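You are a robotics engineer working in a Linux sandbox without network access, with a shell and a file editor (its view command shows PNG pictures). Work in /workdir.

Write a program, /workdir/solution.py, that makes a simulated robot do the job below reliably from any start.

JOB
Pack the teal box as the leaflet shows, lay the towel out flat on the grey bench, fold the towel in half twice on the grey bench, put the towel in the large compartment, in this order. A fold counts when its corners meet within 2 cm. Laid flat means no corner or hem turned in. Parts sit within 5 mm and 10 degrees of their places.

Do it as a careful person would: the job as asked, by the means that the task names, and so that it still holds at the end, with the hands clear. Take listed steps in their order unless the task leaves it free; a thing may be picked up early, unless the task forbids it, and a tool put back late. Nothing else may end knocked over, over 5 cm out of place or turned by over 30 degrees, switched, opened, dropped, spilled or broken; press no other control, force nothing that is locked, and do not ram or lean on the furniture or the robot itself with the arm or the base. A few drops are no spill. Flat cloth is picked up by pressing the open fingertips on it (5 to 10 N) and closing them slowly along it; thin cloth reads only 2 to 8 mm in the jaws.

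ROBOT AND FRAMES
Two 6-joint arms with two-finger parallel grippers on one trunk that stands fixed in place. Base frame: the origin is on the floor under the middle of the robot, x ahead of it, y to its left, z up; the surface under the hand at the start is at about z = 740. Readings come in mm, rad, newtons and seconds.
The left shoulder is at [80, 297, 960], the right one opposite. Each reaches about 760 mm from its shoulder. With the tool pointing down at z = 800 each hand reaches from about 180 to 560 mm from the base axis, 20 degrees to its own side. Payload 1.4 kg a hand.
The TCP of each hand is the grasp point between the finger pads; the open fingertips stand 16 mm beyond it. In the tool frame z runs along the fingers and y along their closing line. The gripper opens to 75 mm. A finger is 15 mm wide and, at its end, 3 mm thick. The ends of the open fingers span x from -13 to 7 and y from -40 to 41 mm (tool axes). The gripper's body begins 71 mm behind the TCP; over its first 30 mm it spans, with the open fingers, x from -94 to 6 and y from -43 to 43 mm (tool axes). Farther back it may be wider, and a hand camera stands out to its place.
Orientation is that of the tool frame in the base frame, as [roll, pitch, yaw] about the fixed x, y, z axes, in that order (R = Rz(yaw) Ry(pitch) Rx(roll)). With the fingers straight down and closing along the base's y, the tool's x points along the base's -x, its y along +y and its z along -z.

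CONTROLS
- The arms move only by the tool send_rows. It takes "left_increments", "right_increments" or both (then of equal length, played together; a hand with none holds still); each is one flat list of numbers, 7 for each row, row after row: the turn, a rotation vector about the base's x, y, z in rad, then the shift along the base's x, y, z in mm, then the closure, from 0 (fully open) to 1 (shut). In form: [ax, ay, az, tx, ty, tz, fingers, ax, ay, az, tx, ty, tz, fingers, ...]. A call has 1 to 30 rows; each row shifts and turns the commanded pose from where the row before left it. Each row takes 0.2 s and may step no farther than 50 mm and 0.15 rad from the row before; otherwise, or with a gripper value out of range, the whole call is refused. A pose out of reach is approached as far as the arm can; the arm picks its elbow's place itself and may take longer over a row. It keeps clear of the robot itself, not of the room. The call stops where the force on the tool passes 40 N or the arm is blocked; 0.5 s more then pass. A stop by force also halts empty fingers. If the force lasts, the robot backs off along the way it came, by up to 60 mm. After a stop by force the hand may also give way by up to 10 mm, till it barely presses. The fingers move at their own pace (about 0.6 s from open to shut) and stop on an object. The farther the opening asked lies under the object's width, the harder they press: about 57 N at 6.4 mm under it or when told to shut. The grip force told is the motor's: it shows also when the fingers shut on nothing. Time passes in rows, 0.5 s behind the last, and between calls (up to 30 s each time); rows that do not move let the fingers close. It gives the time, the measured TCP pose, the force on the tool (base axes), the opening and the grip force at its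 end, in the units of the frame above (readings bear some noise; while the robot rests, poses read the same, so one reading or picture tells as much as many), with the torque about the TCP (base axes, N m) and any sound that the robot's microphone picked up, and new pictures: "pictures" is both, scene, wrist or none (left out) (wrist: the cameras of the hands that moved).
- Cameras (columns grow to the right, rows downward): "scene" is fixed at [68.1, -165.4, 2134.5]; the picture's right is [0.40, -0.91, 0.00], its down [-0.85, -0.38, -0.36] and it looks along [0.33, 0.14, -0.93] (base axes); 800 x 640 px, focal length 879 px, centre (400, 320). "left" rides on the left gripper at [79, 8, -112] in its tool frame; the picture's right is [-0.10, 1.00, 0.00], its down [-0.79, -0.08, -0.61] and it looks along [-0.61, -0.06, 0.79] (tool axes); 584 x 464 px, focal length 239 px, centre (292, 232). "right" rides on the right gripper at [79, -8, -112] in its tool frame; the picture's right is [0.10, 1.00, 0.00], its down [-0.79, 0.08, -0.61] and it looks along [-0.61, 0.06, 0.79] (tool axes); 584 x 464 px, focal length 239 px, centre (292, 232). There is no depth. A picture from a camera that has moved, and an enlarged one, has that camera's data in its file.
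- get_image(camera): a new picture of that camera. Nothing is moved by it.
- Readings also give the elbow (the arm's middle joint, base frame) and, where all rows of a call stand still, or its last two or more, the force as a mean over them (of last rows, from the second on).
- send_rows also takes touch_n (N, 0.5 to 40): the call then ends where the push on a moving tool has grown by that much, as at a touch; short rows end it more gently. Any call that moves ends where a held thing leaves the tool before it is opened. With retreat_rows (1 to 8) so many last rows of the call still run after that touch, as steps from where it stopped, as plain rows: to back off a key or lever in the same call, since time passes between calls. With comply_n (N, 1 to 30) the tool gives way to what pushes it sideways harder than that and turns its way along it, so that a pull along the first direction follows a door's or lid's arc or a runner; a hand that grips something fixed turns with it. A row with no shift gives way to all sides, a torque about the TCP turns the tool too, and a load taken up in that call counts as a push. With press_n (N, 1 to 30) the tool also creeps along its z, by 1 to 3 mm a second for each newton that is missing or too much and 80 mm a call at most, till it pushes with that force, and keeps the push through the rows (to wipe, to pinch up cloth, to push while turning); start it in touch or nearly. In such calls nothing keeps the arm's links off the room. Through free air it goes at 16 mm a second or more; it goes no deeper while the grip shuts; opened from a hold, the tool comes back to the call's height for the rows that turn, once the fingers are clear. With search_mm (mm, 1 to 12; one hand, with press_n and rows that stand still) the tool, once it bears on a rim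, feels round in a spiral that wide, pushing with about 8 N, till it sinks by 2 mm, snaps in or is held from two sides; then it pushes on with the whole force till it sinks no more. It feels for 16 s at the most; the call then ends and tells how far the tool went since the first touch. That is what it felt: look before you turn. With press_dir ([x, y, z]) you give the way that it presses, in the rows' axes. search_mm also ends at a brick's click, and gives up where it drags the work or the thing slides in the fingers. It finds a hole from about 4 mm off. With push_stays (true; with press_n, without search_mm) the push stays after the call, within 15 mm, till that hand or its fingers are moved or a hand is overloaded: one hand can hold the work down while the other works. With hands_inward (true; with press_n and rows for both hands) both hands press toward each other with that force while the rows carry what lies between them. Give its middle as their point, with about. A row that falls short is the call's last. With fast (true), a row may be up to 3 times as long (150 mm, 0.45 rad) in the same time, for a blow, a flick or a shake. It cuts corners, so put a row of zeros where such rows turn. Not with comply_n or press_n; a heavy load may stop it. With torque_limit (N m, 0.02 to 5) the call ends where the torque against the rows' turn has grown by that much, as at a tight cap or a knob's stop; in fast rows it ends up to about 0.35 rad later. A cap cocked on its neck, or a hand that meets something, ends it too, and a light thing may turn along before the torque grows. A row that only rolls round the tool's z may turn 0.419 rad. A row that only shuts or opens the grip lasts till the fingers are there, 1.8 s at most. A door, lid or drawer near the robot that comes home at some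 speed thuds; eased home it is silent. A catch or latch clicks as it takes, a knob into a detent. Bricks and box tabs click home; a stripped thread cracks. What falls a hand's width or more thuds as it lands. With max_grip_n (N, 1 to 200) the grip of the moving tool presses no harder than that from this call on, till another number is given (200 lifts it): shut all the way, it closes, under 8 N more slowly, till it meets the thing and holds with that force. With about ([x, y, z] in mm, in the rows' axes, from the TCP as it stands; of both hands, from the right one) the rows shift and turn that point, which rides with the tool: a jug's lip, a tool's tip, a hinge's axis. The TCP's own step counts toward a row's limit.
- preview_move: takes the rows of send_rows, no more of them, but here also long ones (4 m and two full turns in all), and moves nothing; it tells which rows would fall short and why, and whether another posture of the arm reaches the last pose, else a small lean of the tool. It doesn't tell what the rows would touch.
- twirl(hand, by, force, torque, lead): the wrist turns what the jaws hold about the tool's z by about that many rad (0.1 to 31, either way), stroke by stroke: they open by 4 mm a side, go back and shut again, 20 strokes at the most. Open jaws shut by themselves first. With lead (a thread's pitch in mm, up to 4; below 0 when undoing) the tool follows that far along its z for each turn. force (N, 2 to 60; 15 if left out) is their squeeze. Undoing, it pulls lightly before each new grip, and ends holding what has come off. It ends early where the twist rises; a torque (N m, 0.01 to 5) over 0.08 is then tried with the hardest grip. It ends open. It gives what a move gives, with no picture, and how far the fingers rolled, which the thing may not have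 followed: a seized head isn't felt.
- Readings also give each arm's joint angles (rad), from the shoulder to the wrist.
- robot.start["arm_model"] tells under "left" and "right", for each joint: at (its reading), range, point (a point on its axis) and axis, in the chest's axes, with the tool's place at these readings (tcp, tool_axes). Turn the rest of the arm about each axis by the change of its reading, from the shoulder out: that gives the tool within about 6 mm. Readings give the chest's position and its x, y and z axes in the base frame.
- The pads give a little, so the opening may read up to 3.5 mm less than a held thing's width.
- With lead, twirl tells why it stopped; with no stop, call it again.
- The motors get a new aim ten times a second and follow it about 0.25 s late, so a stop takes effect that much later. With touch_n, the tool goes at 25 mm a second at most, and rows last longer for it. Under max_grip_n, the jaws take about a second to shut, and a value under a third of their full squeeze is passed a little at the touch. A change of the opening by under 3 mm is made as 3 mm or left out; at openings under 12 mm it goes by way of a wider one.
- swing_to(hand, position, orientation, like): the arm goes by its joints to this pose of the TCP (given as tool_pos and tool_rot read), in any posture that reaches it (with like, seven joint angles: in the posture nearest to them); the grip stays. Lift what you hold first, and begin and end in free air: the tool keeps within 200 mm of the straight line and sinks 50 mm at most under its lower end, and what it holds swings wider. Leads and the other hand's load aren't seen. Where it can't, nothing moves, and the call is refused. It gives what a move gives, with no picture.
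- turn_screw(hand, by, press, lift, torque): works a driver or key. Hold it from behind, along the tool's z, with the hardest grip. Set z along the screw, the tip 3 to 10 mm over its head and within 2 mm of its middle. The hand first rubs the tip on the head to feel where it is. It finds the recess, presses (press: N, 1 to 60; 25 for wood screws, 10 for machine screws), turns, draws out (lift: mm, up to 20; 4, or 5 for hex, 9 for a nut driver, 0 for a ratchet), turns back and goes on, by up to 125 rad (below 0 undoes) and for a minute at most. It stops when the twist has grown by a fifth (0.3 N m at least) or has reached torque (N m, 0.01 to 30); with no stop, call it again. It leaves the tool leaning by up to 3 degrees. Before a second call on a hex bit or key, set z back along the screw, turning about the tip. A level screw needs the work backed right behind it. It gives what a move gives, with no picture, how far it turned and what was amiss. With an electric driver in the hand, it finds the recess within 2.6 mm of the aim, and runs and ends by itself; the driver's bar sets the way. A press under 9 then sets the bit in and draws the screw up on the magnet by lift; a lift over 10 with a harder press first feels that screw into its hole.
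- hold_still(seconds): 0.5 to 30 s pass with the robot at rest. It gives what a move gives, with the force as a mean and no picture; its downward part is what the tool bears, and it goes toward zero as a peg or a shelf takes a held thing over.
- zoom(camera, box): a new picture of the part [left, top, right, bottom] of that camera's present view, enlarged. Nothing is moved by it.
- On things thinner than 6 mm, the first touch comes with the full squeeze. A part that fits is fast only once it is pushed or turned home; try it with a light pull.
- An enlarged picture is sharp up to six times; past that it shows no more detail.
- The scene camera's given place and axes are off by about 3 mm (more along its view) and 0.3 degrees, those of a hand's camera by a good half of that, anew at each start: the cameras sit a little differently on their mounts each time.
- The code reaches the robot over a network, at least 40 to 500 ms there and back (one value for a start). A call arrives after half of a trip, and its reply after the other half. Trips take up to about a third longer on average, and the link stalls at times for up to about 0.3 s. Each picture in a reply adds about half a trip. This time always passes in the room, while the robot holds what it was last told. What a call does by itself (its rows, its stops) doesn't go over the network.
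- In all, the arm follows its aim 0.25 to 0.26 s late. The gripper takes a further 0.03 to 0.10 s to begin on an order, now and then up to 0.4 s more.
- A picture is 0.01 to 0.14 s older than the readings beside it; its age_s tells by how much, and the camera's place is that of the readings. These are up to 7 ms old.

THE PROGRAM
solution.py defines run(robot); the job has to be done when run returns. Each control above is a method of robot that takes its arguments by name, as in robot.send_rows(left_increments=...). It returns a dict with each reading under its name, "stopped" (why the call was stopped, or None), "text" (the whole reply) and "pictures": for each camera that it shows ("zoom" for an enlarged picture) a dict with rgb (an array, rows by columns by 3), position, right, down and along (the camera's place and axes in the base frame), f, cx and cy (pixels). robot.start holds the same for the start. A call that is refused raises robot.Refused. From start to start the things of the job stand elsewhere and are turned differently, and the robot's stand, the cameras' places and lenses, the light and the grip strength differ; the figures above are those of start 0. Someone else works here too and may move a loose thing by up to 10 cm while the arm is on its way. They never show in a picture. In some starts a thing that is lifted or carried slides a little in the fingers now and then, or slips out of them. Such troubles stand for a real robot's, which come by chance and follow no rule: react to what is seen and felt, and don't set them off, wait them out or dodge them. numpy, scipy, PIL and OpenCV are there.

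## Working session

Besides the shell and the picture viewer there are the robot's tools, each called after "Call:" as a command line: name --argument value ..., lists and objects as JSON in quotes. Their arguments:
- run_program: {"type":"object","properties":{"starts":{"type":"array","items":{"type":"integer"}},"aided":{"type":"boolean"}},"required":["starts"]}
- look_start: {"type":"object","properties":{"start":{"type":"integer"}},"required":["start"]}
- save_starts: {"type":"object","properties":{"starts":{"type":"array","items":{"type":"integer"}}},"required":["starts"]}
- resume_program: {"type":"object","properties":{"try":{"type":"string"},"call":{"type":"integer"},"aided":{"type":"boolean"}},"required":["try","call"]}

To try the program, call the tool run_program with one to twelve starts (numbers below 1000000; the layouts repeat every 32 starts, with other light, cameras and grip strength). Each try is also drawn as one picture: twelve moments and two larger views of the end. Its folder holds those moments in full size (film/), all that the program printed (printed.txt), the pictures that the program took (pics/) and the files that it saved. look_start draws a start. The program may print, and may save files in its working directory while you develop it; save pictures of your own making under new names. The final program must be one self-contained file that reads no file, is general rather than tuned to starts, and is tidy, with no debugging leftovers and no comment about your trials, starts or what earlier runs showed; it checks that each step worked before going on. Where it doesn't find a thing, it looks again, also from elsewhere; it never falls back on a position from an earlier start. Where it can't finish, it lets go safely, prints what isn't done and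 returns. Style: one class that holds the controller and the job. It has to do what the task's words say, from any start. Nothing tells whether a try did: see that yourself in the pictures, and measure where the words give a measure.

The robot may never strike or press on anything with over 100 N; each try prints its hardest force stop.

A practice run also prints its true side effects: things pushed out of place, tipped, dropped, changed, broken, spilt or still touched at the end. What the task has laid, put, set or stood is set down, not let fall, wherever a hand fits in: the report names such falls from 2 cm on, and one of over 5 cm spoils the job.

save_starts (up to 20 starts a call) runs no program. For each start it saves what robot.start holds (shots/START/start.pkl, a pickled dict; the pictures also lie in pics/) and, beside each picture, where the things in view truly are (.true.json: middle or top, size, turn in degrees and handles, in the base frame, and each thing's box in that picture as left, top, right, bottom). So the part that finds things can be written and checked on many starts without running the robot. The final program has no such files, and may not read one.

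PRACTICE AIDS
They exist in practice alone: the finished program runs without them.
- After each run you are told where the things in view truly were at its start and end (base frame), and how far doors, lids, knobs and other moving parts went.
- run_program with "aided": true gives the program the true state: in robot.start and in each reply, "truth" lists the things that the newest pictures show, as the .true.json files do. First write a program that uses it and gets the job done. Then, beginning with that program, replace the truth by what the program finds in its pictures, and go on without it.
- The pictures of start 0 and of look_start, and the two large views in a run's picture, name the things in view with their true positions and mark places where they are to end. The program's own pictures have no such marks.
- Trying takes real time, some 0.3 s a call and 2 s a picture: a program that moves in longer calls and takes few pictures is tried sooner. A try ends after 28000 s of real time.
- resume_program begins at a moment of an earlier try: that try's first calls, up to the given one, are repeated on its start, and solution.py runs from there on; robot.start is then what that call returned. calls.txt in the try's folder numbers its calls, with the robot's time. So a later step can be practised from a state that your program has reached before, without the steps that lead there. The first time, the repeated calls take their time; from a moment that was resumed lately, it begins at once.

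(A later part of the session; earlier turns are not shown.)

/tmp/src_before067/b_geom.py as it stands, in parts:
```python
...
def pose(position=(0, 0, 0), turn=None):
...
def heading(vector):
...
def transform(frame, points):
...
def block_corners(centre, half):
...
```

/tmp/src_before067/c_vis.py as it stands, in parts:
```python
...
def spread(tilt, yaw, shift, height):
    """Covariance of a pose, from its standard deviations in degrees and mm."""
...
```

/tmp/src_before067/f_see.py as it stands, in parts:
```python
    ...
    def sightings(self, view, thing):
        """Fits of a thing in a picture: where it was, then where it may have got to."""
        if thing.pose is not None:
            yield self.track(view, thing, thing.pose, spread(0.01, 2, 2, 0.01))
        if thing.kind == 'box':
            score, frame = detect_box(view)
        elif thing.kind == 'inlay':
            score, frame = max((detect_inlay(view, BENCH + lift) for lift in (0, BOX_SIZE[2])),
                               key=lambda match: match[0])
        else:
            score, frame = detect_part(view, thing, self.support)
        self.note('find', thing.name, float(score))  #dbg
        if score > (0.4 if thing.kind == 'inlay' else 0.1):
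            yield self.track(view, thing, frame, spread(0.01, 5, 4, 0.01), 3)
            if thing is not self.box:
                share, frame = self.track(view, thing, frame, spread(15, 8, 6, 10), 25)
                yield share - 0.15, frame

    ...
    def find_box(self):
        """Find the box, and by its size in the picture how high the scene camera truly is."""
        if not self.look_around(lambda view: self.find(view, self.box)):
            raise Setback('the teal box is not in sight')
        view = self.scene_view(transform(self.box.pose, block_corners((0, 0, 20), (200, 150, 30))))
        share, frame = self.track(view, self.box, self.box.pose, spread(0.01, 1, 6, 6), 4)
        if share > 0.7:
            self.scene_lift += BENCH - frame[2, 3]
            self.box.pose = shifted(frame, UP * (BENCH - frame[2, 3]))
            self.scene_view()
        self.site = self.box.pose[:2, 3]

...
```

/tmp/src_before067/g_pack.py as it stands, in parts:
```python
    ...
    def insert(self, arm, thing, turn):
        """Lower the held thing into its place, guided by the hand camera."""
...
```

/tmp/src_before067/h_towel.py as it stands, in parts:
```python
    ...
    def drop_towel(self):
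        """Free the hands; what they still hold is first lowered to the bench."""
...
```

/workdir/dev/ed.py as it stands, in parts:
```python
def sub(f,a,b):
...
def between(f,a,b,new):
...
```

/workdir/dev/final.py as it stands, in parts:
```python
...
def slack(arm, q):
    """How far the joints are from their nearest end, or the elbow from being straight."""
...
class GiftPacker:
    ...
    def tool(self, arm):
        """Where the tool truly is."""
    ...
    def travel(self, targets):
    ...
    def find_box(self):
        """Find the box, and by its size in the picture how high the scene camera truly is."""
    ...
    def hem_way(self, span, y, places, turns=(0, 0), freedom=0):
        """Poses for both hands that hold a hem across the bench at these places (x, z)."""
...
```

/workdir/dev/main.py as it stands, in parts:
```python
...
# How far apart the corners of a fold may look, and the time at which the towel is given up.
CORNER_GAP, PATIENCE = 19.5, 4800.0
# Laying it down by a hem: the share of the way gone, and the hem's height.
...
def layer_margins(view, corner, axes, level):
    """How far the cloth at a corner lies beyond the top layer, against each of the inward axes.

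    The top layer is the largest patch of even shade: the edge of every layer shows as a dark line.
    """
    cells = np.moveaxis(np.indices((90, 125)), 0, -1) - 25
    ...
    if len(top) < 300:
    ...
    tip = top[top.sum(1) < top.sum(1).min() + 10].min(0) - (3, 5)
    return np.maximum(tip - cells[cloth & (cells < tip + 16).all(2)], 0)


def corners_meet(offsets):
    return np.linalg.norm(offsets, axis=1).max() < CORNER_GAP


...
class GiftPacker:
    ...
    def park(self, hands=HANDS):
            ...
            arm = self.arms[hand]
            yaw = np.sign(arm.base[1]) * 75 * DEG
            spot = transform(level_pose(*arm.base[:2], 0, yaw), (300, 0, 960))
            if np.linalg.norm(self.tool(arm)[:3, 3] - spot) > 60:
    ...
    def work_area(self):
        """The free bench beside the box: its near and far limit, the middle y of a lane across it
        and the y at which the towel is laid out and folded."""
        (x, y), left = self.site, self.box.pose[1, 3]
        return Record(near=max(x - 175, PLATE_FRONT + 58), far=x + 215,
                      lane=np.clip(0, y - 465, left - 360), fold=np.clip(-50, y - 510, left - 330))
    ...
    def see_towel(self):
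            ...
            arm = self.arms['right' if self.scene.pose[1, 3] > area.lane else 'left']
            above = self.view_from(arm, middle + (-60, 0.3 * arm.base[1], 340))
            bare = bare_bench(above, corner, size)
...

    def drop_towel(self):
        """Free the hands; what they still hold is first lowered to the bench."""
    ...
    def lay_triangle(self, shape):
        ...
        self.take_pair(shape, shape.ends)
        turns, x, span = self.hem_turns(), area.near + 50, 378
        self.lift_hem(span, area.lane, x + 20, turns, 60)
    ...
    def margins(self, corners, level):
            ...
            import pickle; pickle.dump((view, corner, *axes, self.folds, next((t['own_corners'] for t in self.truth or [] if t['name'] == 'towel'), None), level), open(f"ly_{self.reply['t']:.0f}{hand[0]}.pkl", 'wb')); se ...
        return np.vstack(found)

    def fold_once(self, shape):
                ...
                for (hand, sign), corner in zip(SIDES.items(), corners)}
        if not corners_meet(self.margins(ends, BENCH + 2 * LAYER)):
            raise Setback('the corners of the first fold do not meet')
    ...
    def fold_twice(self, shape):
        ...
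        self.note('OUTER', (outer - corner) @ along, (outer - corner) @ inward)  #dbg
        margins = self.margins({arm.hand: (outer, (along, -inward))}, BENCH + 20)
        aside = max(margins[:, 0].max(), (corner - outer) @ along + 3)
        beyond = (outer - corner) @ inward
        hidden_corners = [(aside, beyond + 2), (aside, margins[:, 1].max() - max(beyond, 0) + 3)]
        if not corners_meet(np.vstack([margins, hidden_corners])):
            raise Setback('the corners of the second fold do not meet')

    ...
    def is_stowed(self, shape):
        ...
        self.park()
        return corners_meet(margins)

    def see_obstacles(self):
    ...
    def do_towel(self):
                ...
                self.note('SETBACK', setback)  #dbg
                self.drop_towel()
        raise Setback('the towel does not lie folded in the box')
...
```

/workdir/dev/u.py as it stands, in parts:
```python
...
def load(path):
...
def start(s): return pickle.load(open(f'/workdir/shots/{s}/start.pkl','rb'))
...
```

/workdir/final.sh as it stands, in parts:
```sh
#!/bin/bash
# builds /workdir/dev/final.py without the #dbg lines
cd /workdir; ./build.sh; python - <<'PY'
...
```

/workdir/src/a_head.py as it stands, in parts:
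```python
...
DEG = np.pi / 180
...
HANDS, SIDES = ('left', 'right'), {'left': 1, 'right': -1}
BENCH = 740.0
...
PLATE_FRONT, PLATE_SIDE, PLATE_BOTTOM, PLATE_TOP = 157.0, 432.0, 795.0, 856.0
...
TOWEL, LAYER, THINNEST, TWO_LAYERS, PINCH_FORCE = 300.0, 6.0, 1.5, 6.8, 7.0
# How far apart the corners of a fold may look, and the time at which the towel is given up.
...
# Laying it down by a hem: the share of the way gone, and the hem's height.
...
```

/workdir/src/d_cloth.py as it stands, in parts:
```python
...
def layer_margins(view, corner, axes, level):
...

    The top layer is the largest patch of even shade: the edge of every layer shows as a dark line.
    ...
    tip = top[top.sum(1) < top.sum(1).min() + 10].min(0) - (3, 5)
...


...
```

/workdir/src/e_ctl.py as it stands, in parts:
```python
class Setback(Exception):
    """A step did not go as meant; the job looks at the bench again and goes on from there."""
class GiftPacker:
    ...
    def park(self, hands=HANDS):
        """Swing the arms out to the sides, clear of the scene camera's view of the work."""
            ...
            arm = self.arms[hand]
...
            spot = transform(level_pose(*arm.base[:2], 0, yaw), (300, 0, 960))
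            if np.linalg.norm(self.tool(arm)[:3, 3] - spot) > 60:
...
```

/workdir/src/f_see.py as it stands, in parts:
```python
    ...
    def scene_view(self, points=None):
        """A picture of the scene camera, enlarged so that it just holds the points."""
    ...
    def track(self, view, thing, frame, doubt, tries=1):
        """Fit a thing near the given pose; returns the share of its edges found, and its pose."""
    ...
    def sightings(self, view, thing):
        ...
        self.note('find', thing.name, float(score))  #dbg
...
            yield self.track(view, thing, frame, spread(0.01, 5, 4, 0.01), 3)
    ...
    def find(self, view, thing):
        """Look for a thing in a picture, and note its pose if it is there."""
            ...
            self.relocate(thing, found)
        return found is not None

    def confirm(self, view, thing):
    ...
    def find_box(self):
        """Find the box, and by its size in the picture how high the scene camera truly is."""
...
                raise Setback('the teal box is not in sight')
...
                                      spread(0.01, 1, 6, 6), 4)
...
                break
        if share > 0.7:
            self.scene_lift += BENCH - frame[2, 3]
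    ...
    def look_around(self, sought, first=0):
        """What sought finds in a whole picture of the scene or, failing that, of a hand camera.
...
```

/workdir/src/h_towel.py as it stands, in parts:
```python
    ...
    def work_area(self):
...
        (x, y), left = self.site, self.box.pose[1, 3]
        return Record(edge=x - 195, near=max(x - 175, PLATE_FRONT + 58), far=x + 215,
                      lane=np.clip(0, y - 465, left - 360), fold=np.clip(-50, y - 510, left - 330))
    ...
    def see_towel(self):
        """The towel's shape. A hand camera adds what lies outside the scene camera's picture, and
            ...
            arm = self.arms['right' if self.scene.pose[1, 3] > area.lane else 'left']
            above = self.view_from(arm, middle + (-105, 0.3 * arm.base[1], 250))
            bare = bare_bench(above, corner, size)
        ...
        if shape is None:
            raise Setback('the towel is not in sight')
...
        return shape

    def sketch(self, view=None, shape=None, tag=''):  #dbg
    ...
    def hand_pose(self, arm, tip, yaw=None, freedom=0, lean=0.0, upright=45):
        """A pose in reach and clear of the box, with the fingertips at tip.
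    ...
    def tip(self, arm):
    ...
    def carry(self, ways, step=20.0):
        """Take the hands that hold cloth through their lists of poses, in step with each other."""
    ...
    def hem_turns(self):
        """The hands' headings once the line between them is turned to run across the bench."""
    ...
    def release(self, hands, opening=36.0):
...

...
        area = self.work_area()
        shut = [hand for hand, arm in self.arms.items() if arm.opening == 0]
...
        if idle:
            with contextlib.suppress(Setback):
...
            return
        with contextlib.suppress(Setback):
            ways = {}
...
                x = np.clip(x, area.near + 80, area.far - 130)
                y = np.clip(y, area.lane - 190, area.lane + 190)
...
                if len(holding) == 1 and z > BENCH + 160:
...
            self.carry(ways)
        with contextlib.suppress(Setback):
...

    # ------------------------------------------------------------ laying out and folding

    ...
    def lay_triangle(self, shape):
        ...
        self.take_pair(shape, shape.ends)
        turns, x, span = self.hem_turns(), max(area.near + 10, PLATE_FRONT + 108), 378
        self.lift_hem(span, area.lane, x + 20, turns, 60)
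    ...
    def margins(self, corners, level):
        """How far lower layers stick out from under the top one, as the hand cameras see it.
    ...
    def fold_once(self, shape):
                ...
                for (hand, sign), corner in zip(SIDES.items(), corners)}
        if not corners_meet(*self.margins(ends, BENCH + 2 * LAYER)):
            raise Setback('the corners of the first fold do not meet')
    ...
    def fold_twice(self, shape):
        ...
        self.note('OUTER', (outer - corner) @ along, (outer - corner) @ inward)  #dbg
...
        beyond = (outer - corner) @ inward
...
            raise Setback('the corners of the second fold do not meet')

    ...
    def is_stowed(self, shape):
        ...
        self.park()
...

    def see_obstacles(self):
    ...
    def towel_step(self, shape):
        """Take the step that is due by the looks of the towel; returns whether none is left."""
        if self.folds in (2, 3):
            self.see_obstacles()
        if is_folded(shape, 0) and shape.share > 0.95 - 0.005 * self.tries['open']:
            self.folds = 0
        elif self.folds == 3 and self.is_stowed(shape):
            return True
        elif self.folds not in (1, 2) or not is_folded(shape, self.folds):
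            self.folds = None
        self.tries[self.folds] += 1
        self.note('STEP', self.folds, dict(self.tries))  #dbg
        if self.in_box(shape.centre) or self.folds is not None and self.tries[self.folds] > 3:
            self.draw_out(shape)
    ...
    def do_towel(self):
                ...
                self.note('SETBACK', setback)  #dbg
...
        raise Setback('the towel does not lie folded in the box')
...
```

```bash
cd /workdir; cat dev/ed.py; cat final.sh; cat > /tmp/edit1.py <<'EOF'
import sys; sys.path.insert(0, '/workdir/dev')
from ed import *
# corner check
sub('d_cloth.py', '''    """How far the cloth at a corner lies beyond the top layer, against each of the inward axes.
''', '''    """How far the outermost corners lie beyond the top layer's, against each of the inward axes.
''')
sub('d_cloth.py', '''    return np.maximum(tip - cells[cloth & (cells < tip + 16).all(2)], 0)


def corners_meet(offsets):
    return np.linalg.norm(offsets, axis=1).max() < CORNER_GAP
''', '''    beyond = tip - cells[cloth]
    scores = beyond @ np.array([(1, 1, 0.3), (0.3, 1, 1)]) - TOWEL * (beyond.min(1) <= -18)[:, None]
    return beyond[scores.argmax(0)]


def corners_meet(*stacks):
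    """Whether all corners of each stack lie together; they are given as offsets from its top one."""
    stacks = [np.vstack([offsets, (0, 0)]) for offsets in stacks]
    return all(np.linalg.norm(stack[:, None] - stack, axis=2).max() < CORNER_GAP for stack in stacks)
''')
sub('h_towel.py', "        return np.vstack(found)\n", "        return found\n")
sub('h_towel.py', "corners_meet(self.margins(ends, BENCH + 2 * LAYER))", "corners_meet(*self.margins(ends, BENCH + 2 * LAYER))")
sub('h_towel.py', '''        margins = self.margins({arm.hand: (outer, (along, -inward))}, BENCH + 20)
        aside = max(margins[:, 0].max(), (corner - outer) @ along + 3)
        beyond = (outer - corner) @ inward
        hidden_corners = [(aside, beyond + 2), (aside, margins[:, 1].max() - max(beyond, 0) + 3)]
        if not corners_meet(np.vstack([margins, hidden_corners])):
''', '''        seen = self.margins({arm.hand: (outer, (along, -inward))}, BENCH + 20)[0]
        # The lowest corner may be hidden now, but it was seen before the upper half came down.
        aside = max(seen[:, 0].max(), (corner - outer) @ along + 2)
        beyond = (outer - corner) @ inward
        short = seen[:, 1].max() - max(beyond, 0)
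        if not corners_meet(seen, [(aside, beyond + 1)], [(aside, short + 2)]):
''')
sub('h_towel.py', "        return corners_meet(margins)\n", "        return corners_meet(*margins)\n")
sub('a_head.py', "CORNER_GAP, PATIENCE = 19.5, 4800.0", "CORNER_GAP, PATIENCE = 18.5, 3100.0")

# parking
sub('e_ctl.py', '''            yaw = np.sign(arm.base[1]) * 75 * DEG
''', '''            side, eye = SIDES[hand], self.scene.pose[:3, 3] - arm.base
            yaw = side * 75 * DEG
            if side * eye[1] > 250:
                yaw = side * np.clip(side * heading(eye) + 15 * DEG, 75 * DEG, 120 * DEG)
''')

# first sighting of the box
sub('f_see.py', "        if score > (0.4 if thing.kind == 'inlay' else 0.1):", "        if score > {'box': 0.06, 'inlay': 0.4}.get(thing.kind, 0.1):")
sub('f_see.py', '''        if not self.look_around(lambda view: self.find(view, self.box)):
            raise Setback('the teal box is not in sight')
        view = self.scene_view(transform(self.box.pose, block_corners((0, 0, 20), (200, 150, 30))))
        share, frame = self.track(view, self.box, self.box.pose, spread(0.01, 1, 6, 6), 4)
''', '''        for first in range(3):
            self.box.pose = None
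            if not self.look_around(lambda view: self.find(view, self.box), first):
                raise Setback('the teal box is not in sight')
            around = transform(self.box.pose, block_corners((0, 0, 20), (200, 150, 30)))
            share, frame = self.track(self.scene_view(around), self.box, self.box.pose,
                                      spread(0.01, 1, 6, 6), 4)
            if share > 0.55:
                break
''')

# slanted scene camera
sub('h_towel.py', "middle + (-60, 0.3 * arm.base[1], 340)", "middle + (-105, 0.3 * arm.base[1], 250)")

# fallen towel
sub('h_towel.py', '''            raise Setback('the towel is not in sight')
        return shape
''', '''            raise Setback('the towel is not in sight')
        if shape.points[:, 0].max() < area.edge + 10:
            raise Setback('the towel is not on the bench')
        return shape
''')
sub('h_towel.py', '''        """The free bench beside the box: its near and far limit, the middle y of a lane across it
        and the y at which the towel is laid out and folded."""''', '''        """The bench beside the box: its near edge, the near and far limit of the free part, the
        middle y of a lane across it and the y at which the towel is laid out and folded."""''')
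sub('h_towel.py', "Record(near=max(x - 175, PLATE_FRONT + 58), far=x + 215,", "Record(edge=x - 195, near=max(x - 175, PLATE_FRONT + 58), far=x + 215,")
sub('h_towel.py', '''        self.see_obstacles()
        while self.reply['t'] < PATIENCE:
            try:
                if self.towel_step(self.see_towel()):
                    return
''', '''        self.see_obstacles()
        searches = 0
        while self.reply['t'] < PATIENCE and searches < 4:
            try:
                searches += 1
                shape = self.see_towel()
                searches = 0
                if self.towel_step(shape):
                    return
''')

# freeing the hands
between('h_towel.py', "    def drop_towel(self):", "    # ------------------------------------------------------------ laying out and folding", '''    def free_hands(self):
        """Let go of the towel; what still hangs from a hand is first brought well in over the bench
        and lowered to it."""
        area = self.work_area()
        shut = [hand for hand, arm in self.arms.items() if arm.opening == 0]
        holding = [hand for hand in shut if self.arms[hand].width > THINNEST
                   and self.tip(self.arms[hand])[2] > BENCH + 45]
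        idle = [hand for hand in shut or HANDS if hand not in holding]
        if idle:
            with contextlib.suppress(Setback):
                self.release(idle, 50.0)
                self.park(idle)
        if not holding:
            return
        with contextlib.suppress(Setback):
            ways = {}
            for hand in holding:
                x, y, z = self.tip(self.arms[hand])
                x = np.clip(x, area.near + 80, area.far - 130)
                y = np.clip(y, area.lane - 190, area.lane + 190)
                places = [(x, y, z), (x, y, BENCH + 30)]
                if len(holding) == 1 and z > BENCH + 160:
                    places = [(area.near + ahead, area.lane, BENCH + height)
                              for ahead, height in ((110, 435), (200, 30))]
                ways[hand] = [self.hand_pose(self.arms[hand], place, None, 90) for place in places]
            self.carry(ways)
        with contextlib.suppress(Setback):
            self.release(holding, 50.0)

''')
sub('h_towel.py', "self.drop_towel()", "self.free_hands()")

# triangle nearer
sub('h_towel.py', "self.hem_turns(), area.near + 50, 378", "self.hem_turns(), max(area.near + 10, PLATE_FRONT + 108), 378")
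EOF
cp -r src /tmp/src_before067; python3 /tmp/edit1.py; grep -n "def between" -A8 dev/ed.py; grep -n "def free_hands" -B3 -A36 src/h_towel.py; grep -n "def heading" -A4 src/b_geom.py;  grep -n "def lift_of" -A8 src/*.py
```

```text
def sub(f,a,b):
    s=open('/workdir/src/'+f).read(); assert a in s,(f,a); open('/workdir/src/'+f,'w').write(s.replace(a,b))
def between(f,a,b,new):
    s=open('/workdir/src/'+f).read(); i=s.index(a); j=s.index(b,i) if b else len(s); open('/workdir/src/'+f,'w').write(s[:i]+new+s[j:])
#!/bin/bash
# builds /workdir/dev/final.py without the #dbg lines
cd /workdir; ./build.sh; python - <<'PY'
import re,ast,builtins
s=''.join(l for l in open('/workdir/dev/main.py') if '#dbg' not in l)
s=re.sub(r'\n{3,}(?=    [@d#])','\n\n',s); s=re.sub(r'\n{4,}','\n\n\n',s).rstrip()+'\n'
open('/workdir/dev/final.py','w').write(s)
t=ast.parse(s)
names=[n.id for n in ast.walk(t) if isinstance(n,ast.Name) and isinstance(n.ctx,ast.Load)]+[n.attr for n in ast.walk(t) if isinstance(n,ast.Attribute)]
defs=[n.name for n in ast.walk(t) if isinstance(n,(ast.FunctionDef,ast.ClassDef))]
stores=[n.id for n in ast.walk(t) if isinstance(n,ast.Name) and isinstance(n.ctx,ast.Store)]
args=[n.arg for n in ast.walk(t) if isinstance(n,ast.arg)]
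print('unused',sorted({d for d in defs+stores+args if d not in names}))
print('undefined',sorted({n.id for n in ast.walk(t) if isinstance(n,ast.Name) and isinstance(n.ctx,ast.Load)}-set(defs+stores+args+dir(builtins))))
A=[n for n in ast.walk(t) if isinstance(n,ast.Attribute) and isinstance(n.value,ast.Name) and n.value.id=='self']
print('self.?',{n.attr for n in A}-{n.attr for n in A if isinstance(n.ctx,ast.Store)}-set(defs))
L=s.split('\n'); print(len(L),'lines; long:',[(i+1,len(l)) for i,l in enumerate(L) if len(l)>100])
PY
3:def between(f,a,b,new):
4-    s=open('/workdir/src/'+f).read(); i=s.index(a); j=s.index(b,i) if b else len(s); open('/workdir/src/'+f,'w').write(s[:i]+new+s[j:])
213-        self.move({hand: line(tool, shifted(tool, lift_of(tool)), 12)
214-                   for hand, tool in tools.items()})
215-
216:    def free_hands(self):
217-        """Let go of the towel; what still hangs from a hand is first brought well in over the bench
218-        and lowered to it."""
219-        area = self.work_area()
220-        shut = [hand for hand, arm in self.arms.items() if arm.opening == 0]
221-        holding = [hand for hand in shut if self.arms[hand].width > THINNEST
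222-                   and self.tip(self.arms[hand])[2] > BENCH + 45]
223-        idle = [hand for hand in shut or HANDS if hand not in holding]
224-        if idle:
225-            with contextlib.suppress(Setback):
226-                self.release(idle, 50.0)
227-                self.park(idle)
228-        if not holding:
229-            return
230-        with contextlib.suppress(Setback):
231-            ways = {}
232-            for hand in holding:
233-                x, y, z = self.tip(self.arms[hand])
234-                x = np.clip(x, area.near + 80, area.far - 130)
235-                y = np.clip(y, area.lane - 190, area.lane + 190)
236-                places = [(x, y, z), (x, y, BENCH + 30)]
237-                if len(holding) == 1 and z > BENCH + 160:
238-                    places = [(area.near + ahead, area.lane, BENCH + height)
239-                              for ahead, height in ((110, 435), (200, 30))]
240-                ways[hand] = [self.hand_pose(self.arms[hand], place, None, 90) for place in places]
241-            self.carry(ways)
242-        with contextlib.suppress(Setback):
243-            self.release(holding, 50.0)
244-
245-    # ------------------------------------------------------------ laying out and folding
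246-
247-    def draw_out(self, shape):
248-        """Hang the towel from one tip and draw it across the bench: its far end is a corner."""
249-        area = self.work_area()
250-        away = shape.centre if self.last_grip is None else self.last_grip
251-        tip = tip_at(shape, shape.outline[np.linalg.norm(shape.outline - away, axis=1).argmax()])
252-        self.tries['tip'] += 1
38:def heading(vector):
39-    return np.arctan2(vector[1], vector[0])
40-
41-
42-def wrap(angle):
src/d_plan.py:69:def lift_of(tools):
src/d_plan.py-70-    """The shift from a grasp to the pose above it; it leads away from the robot's plate."""
src/d_plan.py-71-    forward_share = np.clip((PLATE_FRONT + 75 - tools[..., 0, 3]) / 100, 0, 0.6)
src/d_plan.py-72-    return HOVER * np.stack([forward_share, 0 * forward_share, 0 * forward_share + 1], -1)
src/d_plan.py-73-
src/d_plan.py-74-
src/d_plan.py-75-def grasp_costs(arm, states, kind, options, maps, spare):
src/d_plan.py-76-    """For each resting pose and grasp the cost, and the symmetric twin of the pose that has it."""
src/d_plan.py-77-    twins = np.array(states)[:, None] @ symmetries(kind)
```

```bash
cd /workdir; python3 - <<'EOF'
import sys; sys.path.insert(0, '/workdir/dev')
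from ed import *
sub('d_cloth.py', '''    """Whether all corners of each stack lie together; they are given as offsets from its top one."""
    stacks = [np.vstack([offsets, (0, 0)]) for offsets in stacks]
    return all(np.linalg.norm(stack[:, None] - stack, axis=2).max() < CORNER_GAP for stack in stacks)
''', '''    """Whether the corners of each stack, given as offsets from its top one, lie together."""
    stacks = [np.vstack([offsets, (0, 0)]) for offsets in stacks]
    return max(np.linalg.norm(stack[:, None] - stack, axis=2).max() for stack in stacks) < CORNER_GAP
''')
sub('d_cloth.py', '''    return max(np.linalg.norm(stack[:, None] - stack, axis=2).max() for stack in stacks) < CORNER_GAP
''', '''    gaps = [np.linalg.norm(stack[:, None] - stack, axis=2).max() for stack in stacks]
    return max(gaps) < CORNER_GAP
''')
sub('a_head.py', "18.5, 3100.0", "18.5, 2600.0")
EOF
./final.sh; cat > dev/smoke.py <<'EOF'
import sys, glob, os, cv2, numpy as np, json, importlib.util, pickle, copy
from scipy.spatial.transform import Rotation as R
spec = importlib.util.spec_from_file_location('S', '/workdir/dev/final.py'); S = importlib.util.module_from_spec(spec); spec.loader.exec_module(S)
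def pic(f):
    d = json.load(open(f[:-4] + '.json')); d['rgb'] = cv2.imread(f)[..., ::-1].copy(); return d
class Mock:
    class Refused(Exception): pass
    def __init__(s, layout, run):
        s.start = pickle.load(open(f'shots/{layout}/start.pkl', 'rb')); s.start['pictures']['scene'] = pic(f'{run}/pics/000_scene.png')
        s.r = {k: copy.deepcopy(v) for k, v in s.start.items() if k not in ('pictures', 'arm_model')}; s.r['stopped'] = None; s.run = run; s.trace = []
    def send_rows(s, **k):
        for h in S.HANDS:
            for row in np.reshape(k.get(h + '_increments', []), (-1, 7)):
                assert np.linalg.norm(row[:3]) <= .15 and np.linalg.norm(row[3:6]) <= 50
                s.r[h + '_tool_pos'] = (np.array(s.r[h + '_tool_pos']) + row[3:6]).tolist()
                s.r[h + '_tool_rot'] = (R.from_rotvec(row[:3]) * R.from_euler('xyz', s.r[h + '_tool_rot'])).as_euler('xyz').tolist()
                if row[6] < 1: s.r[h + '_width'] = 75 * (1 - row[6])
                s.trace.append((h, *np.round(s.r[h + '_tool_pos'])))
        return dict(s.r)
    def swing_to(s, **k): return dict(s.r)
    def get_image(s, camera):
        print('  picture', camera); return {'pictures': {camera: pic(getattr(s, 'pics', {}).get(camera) or f'{s.run}/pics/00{7 if camera == "scene" else 0}_{camera}.png')}}
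    def zoom(s, camera, box): return {'pictures': {'zoom': pic(getattr(s, 'pics', {}).get('zoom') or sorted(glob.glob(f'{s.run}/pics/0??_zoom.png'))[0])}}
for layout, run in ((8, 'runs/066_start72'), (10, 'runs/066_start42'), (5, 'runs/066_start69'), (16, 'runs/066_start80')):
    m = Mock(layout, run); g = S.GiftPacker(m); g.park()
    print(run, {h: (g.tool(a)[:3, 3].round().tolist(), np.degrees(S.slack(a, a.q)).round()) for h, a in g.arms.items()})
    if layout != 8: g.find_box(); print(' site', g.site.round(), g.scene_lift)
g.obstacles = np.zeros(S.MAP_SHAPE) + 740
m.pics = {'zoom': run + '/pics/479_zoom.png', 'scene': run + '/pics/480_scene.png'}
try: g.see_towel()
except S.Setback as e: print(e)
m.pics = {'zoom': run + '/pics/456_zoom.png'}; print(g.see_towel().centre, g.work_area())
for widths in ((4, 0), (0, 4), (4, 4), (0, 0)):
  for x in (270, 660):
    way = g.hem_way(290, -50, [(x, 1060)]); g.travel({h: w[0] for h, w in way.items()})
    for h, w in zip(S.HANDS, widths): g.arms[h].opening = 0; g.arms[h].width = m.r[h + '_width'] = w
    m.trace = []; g.free_hands(); print(widths, x, [(h, [tuple(map(int, t[1:])) for t in m.trace if t[0] == h][::7]) for h, w in zip(S.HANDS, widths) if w][:1], [a.opening for a in g.arms.values()]); g.park()
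for f in sorted(glob.glob('runs/06[45]*/ly_*.pkl')):
    view, corner, a0, a1, folds, T, level = pickle.load(open(f, 'rb'))
    print(int(S.corners_meet(S.layer_margins(view, corner, np.array([a0, a1]), level))), end='')
print(S.corners_meet(np.full((1, 2), 300.)), S.corners_meet(np.zeros((3, 2)), [(3, 12)], [(3., 17.)]))
EOF
python3 dev/smoke.py
```

```text
unused ['_', '__init__']
undefined ['Record', 'collections', 'contextlib', 'cv2', 'itertools', 'np', 'reason', 'setback']
self.? set()
2155 lines; long: []
runs/066_start72 {'left': ([-83.0, 563.0, 962.0], np.float64(26.0)), 'right': ([133.0, -591.0, 962.0], np.float64(26.0))}
runs/066_start42 {'left': ([43.0, 599.0, 962.0], np.float64(26.0)), 'right': ([137.0, -590.0, 962.0], np.float64(26.0))}
  picture scene
 site [444. 372.] 0.0
runs/066_start69 {'left': ([135.0, 590.0, 962.0], np.float64(26.0)), 'right': ([135.0, -590.0, 962.0], np.float64(26.0))}
  picture scene
  picture scene
 site [436. 428.] 2.8635403801397388
runs/066_start80 {'left': ([137.0, 589.0, 962.0], np.float64(26.0)), 'right': ([133.0, -591.0, 951.0], np.float64(26.0))}
  picture scene
  picture scene
 site [494. 280.] -0.11049293206201583
  picture scene
the towel is not on the bench
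[588.99062235 -79.02198512] namespace(edge=np.float64(299.0117364307338), near=np.float64(319.0117364307338), far=np.float64(709.0117364307338), lane=np.float64(-80.36308247543019), fold=np.float64(-50.36308247543019))
(4, 0) 270 [('left', [(277, 80, 1090), (356, -3, 1140), (427, -74, 1148), (455, -72, 1015), (489, -76, 892), (514, -69, 774), (517, -71, 835)])] [50.0, 50.0]
(4, 0) 660 [('left', [(630, 82, 1077), (527, 12, 1125), (427, -59, 1186), (447, -72, 1056), (480, -75, 931), (506, -73, 794), (516, -71, 811)])] [50.0, 50.0]
(0, 4) 270 [('right', [(279, -184, 1091), (371, -118, 1152), (435, -83, 1118), (464, -83, 984), (501, -80, 858), (515, -86, 780), (516, -85, 861)])] [50.0, 50.0]
(0, 4) 660 [('right', [(630, -186, 1076), (522, -136, 1140), (412, -87, 1194), (452, -83, 1042), (487, -80, 916), (515, -85, 780), (517, -84, 825)])] [50.0, 50.0]
(4, 4) 270 [('left', [(283, 95, 1077), (395, 99, 1054), (396, 98, 917), (400, 96, 782), (401, 95, 822)])] [50.0, 50.0]
(4, 4) 660 [('left', [(629, 97, 1068), (569, 98, 1006), (572, 97, 876), (570, 97, 780), (571, 97, 843)])] [50.0, 50.0]
(0, 0) 270 [] [50.0, 50.0]
(0, 0) 660 [] [50.0, 50.0]
1101111111011111111110False True
```

```bash
cd /workdir; cp dev/final.py solution.py; rm -rf /tmp/src_067; cp -r src /tmp/src_067; grep -n "PATIENCE" solution.py
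```

```text
62:CORNER_GAP, PATIENCE = 18.5, 2600.0
2121:        while self.reply['t'] < PATIENCE and searches < 4:
```

Call:
run_program --starts '[72,100,110,113]' --aided false

```text
start 72: the program ran to its end; ended at 2634 s after 1087 calls; force stops 0; side effects: none; picture: runs/067_start72/film.png
truly, at the start (base frame, mm): foam inlay middle [610.0, -97.0, 750.0], turned 81.0 degrees; orange lotion bottle middle [313.0, 56.0, 772.0], turned 119.0 degrees; blue lotion bottle middle [508.0, 26.0, 772.0], turned -91.0 degrees; green lotion bottle middle [451.0, 30.0, 772.0], turned -93.0 degrees; red lotion bottle middle [391.0, 20.0, 772.0], turned -101.0 degrees; purple wrapped soap middle [427.0, 146.0, 762.0], turned -4.0 degrees; pink wrapped soap middle [484.0, 125.0, 762.0], turned -110.0 degrees; cream wrapped soap middle [407.0, 89.0, 762.0], turned -168.0 degrees; towel middle [428.0, -143.0, 762.0], its own corners [[413.0, -67.0, 766.0], [473.0, -133.0, 743.0], [455.0, -66.0, 743.0], [333.0, -256.0, 744.0]], 27% lying open; grey bench top [595.0, -330.0, 740.0], turned -90.0 degrees; large compartment top [392.0, 280.0, 744.0], turned -90.0 degrees; teal box middle [440.0, 280.0, 758.0], turned -90.0 degrees; yellow t-shirt middle [497.0, -540.0, 762.0], its own corners (two of the hem, then the upper outer ends) [[446.0, -563.0, 743.0], [501.0, -534.0, 742.0], [529.0, -602.0, 741.0], [453.0, -425.0, 741.0]], the middle of its top edge [542.0, -505.0, 742.0], 22% lying open
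truly, at the end (base frame, mm): foam inlay middle [548.0, 293.0, 754.0], turned -95.0 degrees; orange lotion bottle middle [575.0, 360.0, 776.0], turned -158.0 degrees; blue lotion bottle middle [571.0, 313.0, 776.0], turned -67.0 degrees; green lotion bottle middle [566.0, 266.0, 776.0], turned -21.0 degrees; red lotion bottle middle [562.0, 221.0, 776.0], turned -88.0 degrees; purple wrapped soap middle [531.0, 356.0, 766.0], turned 84.0 degrees; pink wrapped soap middle [525.0, 293.0, 766.0], turned -95.0 degrees; cream wrapped soap middle [520.0, 231.0, 766.0], turned -95.0 degrees; towel middle [397.0, -50.0, 747.0], its own corners [[326.0, 89.0, 750.0], [325.0, 99.0, 746.0], [328.0, -198.0, 743.0], [328.0, -192.0, 749.0]], 51% lying open; grey bench top [595.0, -330.0, 740.0], turned -90.0 degrees; large compartment top [400.0, 307.0, 744.0], turned -95.0 degrees; yellow t-shirt middle [497.0, -540.0, 762.0], its own corners (two of the hem, then the upper outer ends) [[446.0, -563.0, 743.0], [501.0, -534.0, 742.0], [529.0, -602.0, 741.0], [453.0, -425.0, 741.0]], the middle of its top edge [542.0, -505.0, 742.0], 22% lying open; white mailer right inner wall middle [310.0, 521.0, 741.0], turned to 0.0 degrees (shut 90.0, open 0.0)
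truly, parts that move: white mailer right lid wing turns from 90 (shut) to 0 (open) degrees: 0 at the start, 0 to 0 on the way, 0 at the end; white mailer right back ear turns from 90 (shut) to 0 (open) degrees: 0 at the start, 0 to 0 on the way, 0 at the end; white mailer right inner wall turns from 90 (shut) to 0 (open) degrees: 0 at the start, 0 to 0 on the way, 0 at the end; white mailer tuck flap turns from 90 (shut) to 0 (open) degrees: -0 at the start, -0 to -0 on the way, -0 at the end; white mailer right wall top turns from 90 (shut) to 0 (open) degrees: 0 at the start, 0 to 0 on the way, 0 at the end; white mailer right outer wall turns from 90 (shut) to 0 (open) degrees: -0 at the start, -0 to -0 on the way, -0 at the end; white mailer right front ear turns from 90 (shut) to 0 (open) degrees: -0 at the start, -0 to -0 on the way, -0 at the end; white mailer front wall turns from 90 (shut) to 0 (open) degrees: 0 at the start, 0 to 0 on the way, 0 at the end
the pink is not where it was
the fingers caught two layers
the fingers caught two layers
the fingers caught two layers
the left hand does not get to the towel
the left hand does not get to the towel
the fingers caught two layers
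the left hand does not reach the towel there
the fingers caught two layers
the arm was stopped: stopped in row 8 (right hand): the held thing left the tool; the commanded pose is now the measured one
the fingers caught two layers
the fingers did not catch the towel
Not done: folding and stowing the towel, the last check of the box (the towel does not lie folded in the box).

start 100: the program ran to its end; ended at 2490 s after 1012 calls; force stops 0; side effects: none; picture: runs/067_start100/film.png
truly, at the start (base frame, mm): foam inlay middle [605.0, 157.0, 750.0], turned -90.0 degrees; orange lotion bottle middle [372.0, 134.0, 772.0], turned -108.0 degrees; blue lotion bottle middle [670.0, 6.0, 772.0], turned -73.0 degrees; green lotion bottle middle [486.0, 138.0, 772.0], turned -65.0 degrees; red lotion bottle middle [424.0, 134.0, 772.0], turned -15.0 degrees; purple wrapped soap middle [434.0, 226.0, 762.0], turned -104.0 degrees; pink wrapped soap middle [516.0, 213.0, 762.0], turned 130.0 degrees; cream wrapped soap middle [380.0, 204.0, 762.0], turned 63.0 degrees; towel middle [462.0, -67.0, 762.0], its own corners [[453.0, 6.0, 763.0], [502.0, -60.0, 743.0], [507.0, 0.0, 743.0], [349.0, -136.0, 743.0]], 24% lying open; grey bench top [645.0, -230.0, 740.0], turned -90.0 degrees; large compartment top [442.0, 380.0, 744.0], turned -90.0 degrees; teal box middle [490.0, 380.0, 758.0], turned -90.0 degrees; white mailer right inner wall middle [360.0, 621.0, 741.0], turned to 0.0 degrees (shut 90.0, open 0.0)
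truly, at the end (base frame, mm): foam inlay middle [589.0, 377.0, 754.0], turned -90.0 degrees; orange lotion bottle middle [610.0, 447.0, 776.0], turned -66.0 degrees; blue lotion bottle middle [610.0, 401.0, 776.0], turned -57.0 degrees; green lotion bottle middle [609.0, 354.0, 776.0], turned -63.0 degrees; red lotion bottle middle [609.0, 305.0, 776.0], turned 43.0 degrees; purple wrapped soap middle [567.0, 440.0, 766.0], turned -91.0 degrees; pink wrapped soap middle [567.0, 377.0, 766.0], turned 89.0 degrees; cream wrapped soap middle [565.0, 314.0, 766.0], turned 89.0 degrees; towel middle [433.0, 379.0, 756.0], its own corners [[351.0, 319.0, 753.0], [352.0, 319.0, 747.0], [356.0, 328.0, 766.0], [355.0, 313.0, 756.0]], 26% lying open; grey bench top [645.0, -230.0, 740.0], turned -90.0 degrees; large compartment top [441.0, 378.0, 744.0], turned -90.0 degrees; white mailer right inner wall middle [360.0, 621.0, 741.0], turned to 0.0 degrees (shut 90.0, open 0.0); pink sample box middle [495.0, 605.0, 748.0], turned 0.0 degrees
truly, parts that move: white mailer right inner wall turns from 90 (shut) to 0 (open) degrees: 0 at the start, 0 to 0 on the way, 0 at the end; white mailer right wall top turns from 90 (shut) to 0 (open) degrees: 0 at the start, 0 to 0 on the way, 0 at the end; white mailer right back ear turns from 90 (shut) to 0 (open) degrees: 0 at the start, 0 to 0 on the way, 0 at the end; white mailer right lid wing turns from 90 (shut) to 0 (open) degrees: 0 at the start, 0 to 0 on the way, 0 at the end; white mailer right outer wall turns from 90 (shut) to 0 (open) degrees: -0 at the start, -0 to -0 on the way, -0 at the end; white mailer right front ear turns from 90 (shut) to 0 (open) degrees: -0 at the start, -0 to -0 on the way, -0 at the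 end; white mailer front wall turns from 90 (shut) to 0 (open) degrees: 0 at the start, 0 to 0 on the way, 0 at the end; white mailer lid turns from 90 (shut) to 0 (open) degrees: -0 at the start, -0 to -0 on the way, -0 at the end
the fingers did not catch the towel
the corners of the second fold do not meet
Done: the box is packed and the folded towel lies in it.

start 110: the program ran to its end; ended at 976 s after 444 calls; force stops 0; side effects: none; picture: runs/067_start110/film.png
truly, at the start (base frame, mm): foam inlay middle [556.0, 191.0, 750.0], turned -91.0 degrees; orange lotion bottle middle [279.0, 181.0, 772.0], turned 32.0 degrees; blue lotion bottle middle [452.0, 275.0, 772.0], turned -92.0 degrees; green lotion bottle middle [418.0, 217.0, 772.0], turned -20.0 degrees; red lotion bottle middle [217.0, 141.0, 772.0], turned -126.0 degrees; purple wrapped soap middle [343.0, 161.0, 762.0], turned -52.0 degrees; pink wrapped soap middle [357.0, 236.0, 762.0], turned -157.0 degrees; cream wrapped soap middle [240.0, 286.0, 762.0], turned 135.0 degrees; towel middle [417.0, -34.0, 762.0], its own corners [[383.0, 41.0, 751.0], [459.0, -16.0, 742.0], [451.0, 48.0, 743.0], [328.0, -145.0, 743.0]], 25% lying open; grey bench top [545.0, -180.0, 740.0], turned -90.0 degrees; large compartment top [342.0, 430.0, 744.0], turned -90.0 degrees; teal box middle [390.0, 430.0, 758.0], turned -90.0 degrees; yellow t-shirt middle [447.0, -390.0, 762.0], its own corners (two of the hem, then the upper outer ends) [[397.0, -413.0, 743.0], [451.0, -384.0, 742.0], [480.0, -452.0, 741.0], [403.0, -275.0, 741.0]], the middle of its top edge [492.0, -355.0, 742.0], 22% lying open
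truly, at the end (base frame, mm): foam inlay middle [489.0, 427.0, 754.0], turned -90.0 degrees; orange lotion bottle middle [509.0, 496.0, 776.0], turned 137.0 degrees; blue lotion bottle middle [512.0, 450.0, 776.0], turned -77.0 degrees; green lotion bottle middle [512.0, 404.0, 776.0], turned -2.0 degrees; red lotion bottle middle [512.0, 357.0, 776.0], turned -111.0 degrees; purple wrapped soap middle [467.0, 489.0, 766.0], turned -90.0 degrees; pink wrapped soap middle [467.0, 427.0, 766.0], turned -90.0 degrees; cream wrapped soap middle [467.0, 364.0, 766.0], turned 91.0 degrees; towel middle [342.0, 430.0, 757.0], its own corners [[279.0, 355.0, 767.0], [268.0, 359.0, 757.0], [267.0, 361.0, 751.0], [273.0, 369.0, 769.0]], 27% lying open; grey bench top [545.0, -180.0, 740.0], turned -90.0 degrees; large compartment top [340.0, 428.0, 744.0], turned -90.0 degrees; pink sample box middle [395.0, 655.0, 748.0], turned 0.0 degrees; teal box middle [388.0, 427.0, 758.0], turned -90.0 degrees; folded yellow t-shirt middle [390.0, -795.0, 771.0], turned -89.0 degrees; folded yellow t-shirt middle [400.0, -790.0, 750.0], turned -91.0 degrees; yellow t-shirt middle [447.0, -390.0, 762.0], its own corners (two of the hem, then the upper outer ends) [[397.0, -413.0, 743.0], [451.0, -384.0, 742.0], [480.0, -452.0, 741.0], [403.0, -275.0, 741.0]], the middle of its top edge [492.0, -355.0, 742.0], 22% lying open
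truly, parts that move: white mailer right inner wall turns from 90 (shut) to 0 (open) degrees: 0 at the start, 0 to 0 on the way, 0 at the end; white mailer right outer wall turns from 90 (shut) to 0 (open) degrees: -0 at the start, -0 to -0 on the way, -0 at the end; white mailer right back ear turns from 90 (shut) to 0 (open) degrees: 0 at the start, 0 to 0 on the way, 0 at the end; white mailer right wall top turns from 90 (shut) to 0 (open) degrees: 0 at the start, 0 to 0 on the way, 0 at the end; white mailer right front ear turns from 90 (shut) to 0 (open) degrees: -0 at the start, -0 to -0 on the way, -0 at the end; white mailer right lid wing turns from 90 (shut) to 0 (open) degrees: 0 at the start, 0 to 0 on the way, 0 at the end; white mailer front wall turns from 90 (shut) to 0 (open) degrees: 0 at the start, 0 to 0 on the way, 0 at the end
Done: the box is packed and the folded towel lies in it.

start 113: the program ran to its end; ended at 951 s after 460 calls; force stops 0; side effects: none; picture: runs/067_start113/film.png
truly, at the start (base frame, mm): foam inlay middle [533.0, 82.0, 750.0], turned -98.0 degrees; orange lotion bottle middle [196.0, 20.0, 772.0], turned 67.0 degrees; blue lotion bottle middle [442.0, 63.0, 772.0], turned 75.0 degrees; green lotion bottle middle [427.0, 127.0, 772.0], turned -69.0 degrees; red lotion bottle middle [333.0, 47.0, 772.0], turned 31.0 degrees; purple wrapped soap middle [343.0, 134.0, 762.0], turned -5.0 degrees; pink wrapped soap middle [411.0, 175.0, 762.0], turned -169.0 degrees; cream wrapped soap middle [247.0, 175.0, 762.0], turned -118.0 degrees; towel middle [433.0, -145.0, 761.0], its own corners [[436.0, -79.0, 762.0], [472.0, -142.0, 743.0], [504.0, -87.0, 743.0], [297.0, -198.0, 743.0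]], 25% lying open; grey bench top [545.0, -280.0, 740.0], turned -90.0 degrees; large compartment top [342.0, 330.0, 744.0], turned -90.0 degrees; teal box middle [390.0, 330.0, 758.0], turned -90.0 degrees; yellow t-shirt middle [447.0, -490.0, 762.0], its own corners (two of the hem, then the upper outer ends) [[396.0, -513.0, 743.0], [451.0, -484.0, 742.0], [479.0, -552.0, 741.0], [403.0, -375.0, 741.0]], the middle of its top edge [492.0, -455.0, 742.0], 22% lying open; gift box leaflet middle [734.0, 145.0, 873.0], turned -97.0 degrees
truly, at the end (base frame, mm): foam inlay middle [490.0, 330.0, 754.0], turned -90.0 degrees; orange lotion bottle middle [511.0, 401.0, 776.0], turned -128.0 degrees; blue lotion bottle middle [513.0, 354.0, 776.0], turned 106.0 degrees; green lotion bottle middle [512.0, 305.0, 776.0], turned -40.0 degrees; red lotion bottle middle [510.0, 258.0, 776.0], turned 46.0 degrees; purple wrapped soap middle [468.0, 393.0, 766.0], turned 90.0 degrees; pink wrapped soap middle [469.0, 331.0, 766.0], turned -90.0 degrees; cream wrapped soap middle [467.0, 266.0, 766.0], turned -90.0 degrees; towel middle [345.0, 338.0, 757.0], its own corners [[282.0, 259.0, 765.0], [276.0, 274.0, 764.0], [274.0, 270.0, 747.0], [278.0, 264.0, 752.0]], 25% lying open; grey bench top [545.0, -280.0, 740.0], turned -90.0 degrees; large compartment top [341.0, 329.0, 744.0], turned -90.0 degrees; white mailer right inner wall middle [260.0, 571.0, 741.0], turned to 0.0 degrees (shut 90.0, open 0.0); white mailer right wall top middle [260.0, 605.0, 741.0], turned to 0.0 degrees (shut 90.0, open 0.0); white mailer right outer wall middle [260.0, 640.0, 741.0], turned to -0.0 degrees (shut 90.0, open 0.0); white mailer right back ear middle [347.0, 650.0, 741.0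], turned to 0.0 degrees (shut 90.0, open 0.0); pink sample box middle [395.0, 555.0, 748.0], turned 0.0 degrees
truly, parts that move: white mailer right wall top turns from 90 (shut) to 0 (open) degrees: 0 at the start, 0 to 0 on the way, 0 at the end; white mailer right inner wall turns from 90 (shut) to 0 (open) degrees: 0 at the start, 0 to 0 on the way, 0 at the end; white mailer right outer wall turns from 90 (shut) to 0 (open) degrees: -0 at the start, -0 to -0 on the way, -0 at the end; white mailer right back ear turns from 90 (shut) to 0 (open) degrees: 0 at the start, 0 to 0 on the way, 0 at the end; white mailer right lid wing turns from 90 (shut) to 0 (open) degrees: 0 at the start, 0 to 0 on the way, 0 at the end; white mailer right front ear turns from 90 (shut) to 0 (open) degrees: -0 at the start, -0 to -0 on the way, -0 at the end; white mailer front wall turns from 90 (shut) to 0 (open) degrees: 0 at the start, 0 to 0 on the way, 0 at the end
the arm was stopped: stopped in row 5 (left hand): the held thing left the tool; the commanded pose is now the measured one
the arm was stopped: stopped in row 7 (left hand): the held thing left the tool; the commanded pose is now the measured one
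the fingers did not catch the towel
Done: the box is packed and the folded towel lies in it.
```

```bash
cd /workdir; sed -i 's/18.5, 2600.0/18.5, 11000.0/' src/a_head.py; ./final.sh; cp dev/final.py solution.py; diff solution.py runs/067_start110/solution.py; python3 dev/sheet2.py runs/067_start72 zoom 340 1200 /tmp/a.png 8; python3 - <<'EOF'
import cv2, numpy as np
ims = [cv2.imread(f'/workdir/runs/067_start{s}/film.png')[600:] for s in (100, 110, 113)]
cv2.imwrite('/tmp/b.png', np.vstack(ims))
EOF
```

```text
unused ['_', '__init__']
undefined ['Record', 'collections', 'contextlib', 'cv2', 'itertools', 'np', 'reason', 'setback']
self.? set()
2155 lines; long: []
62c62
< CORNER_GAP, PATIENCE = 18.5, 11000.0
---
> CORNER_GAP, PATIENCE = 18.5, 2600.0
37
```

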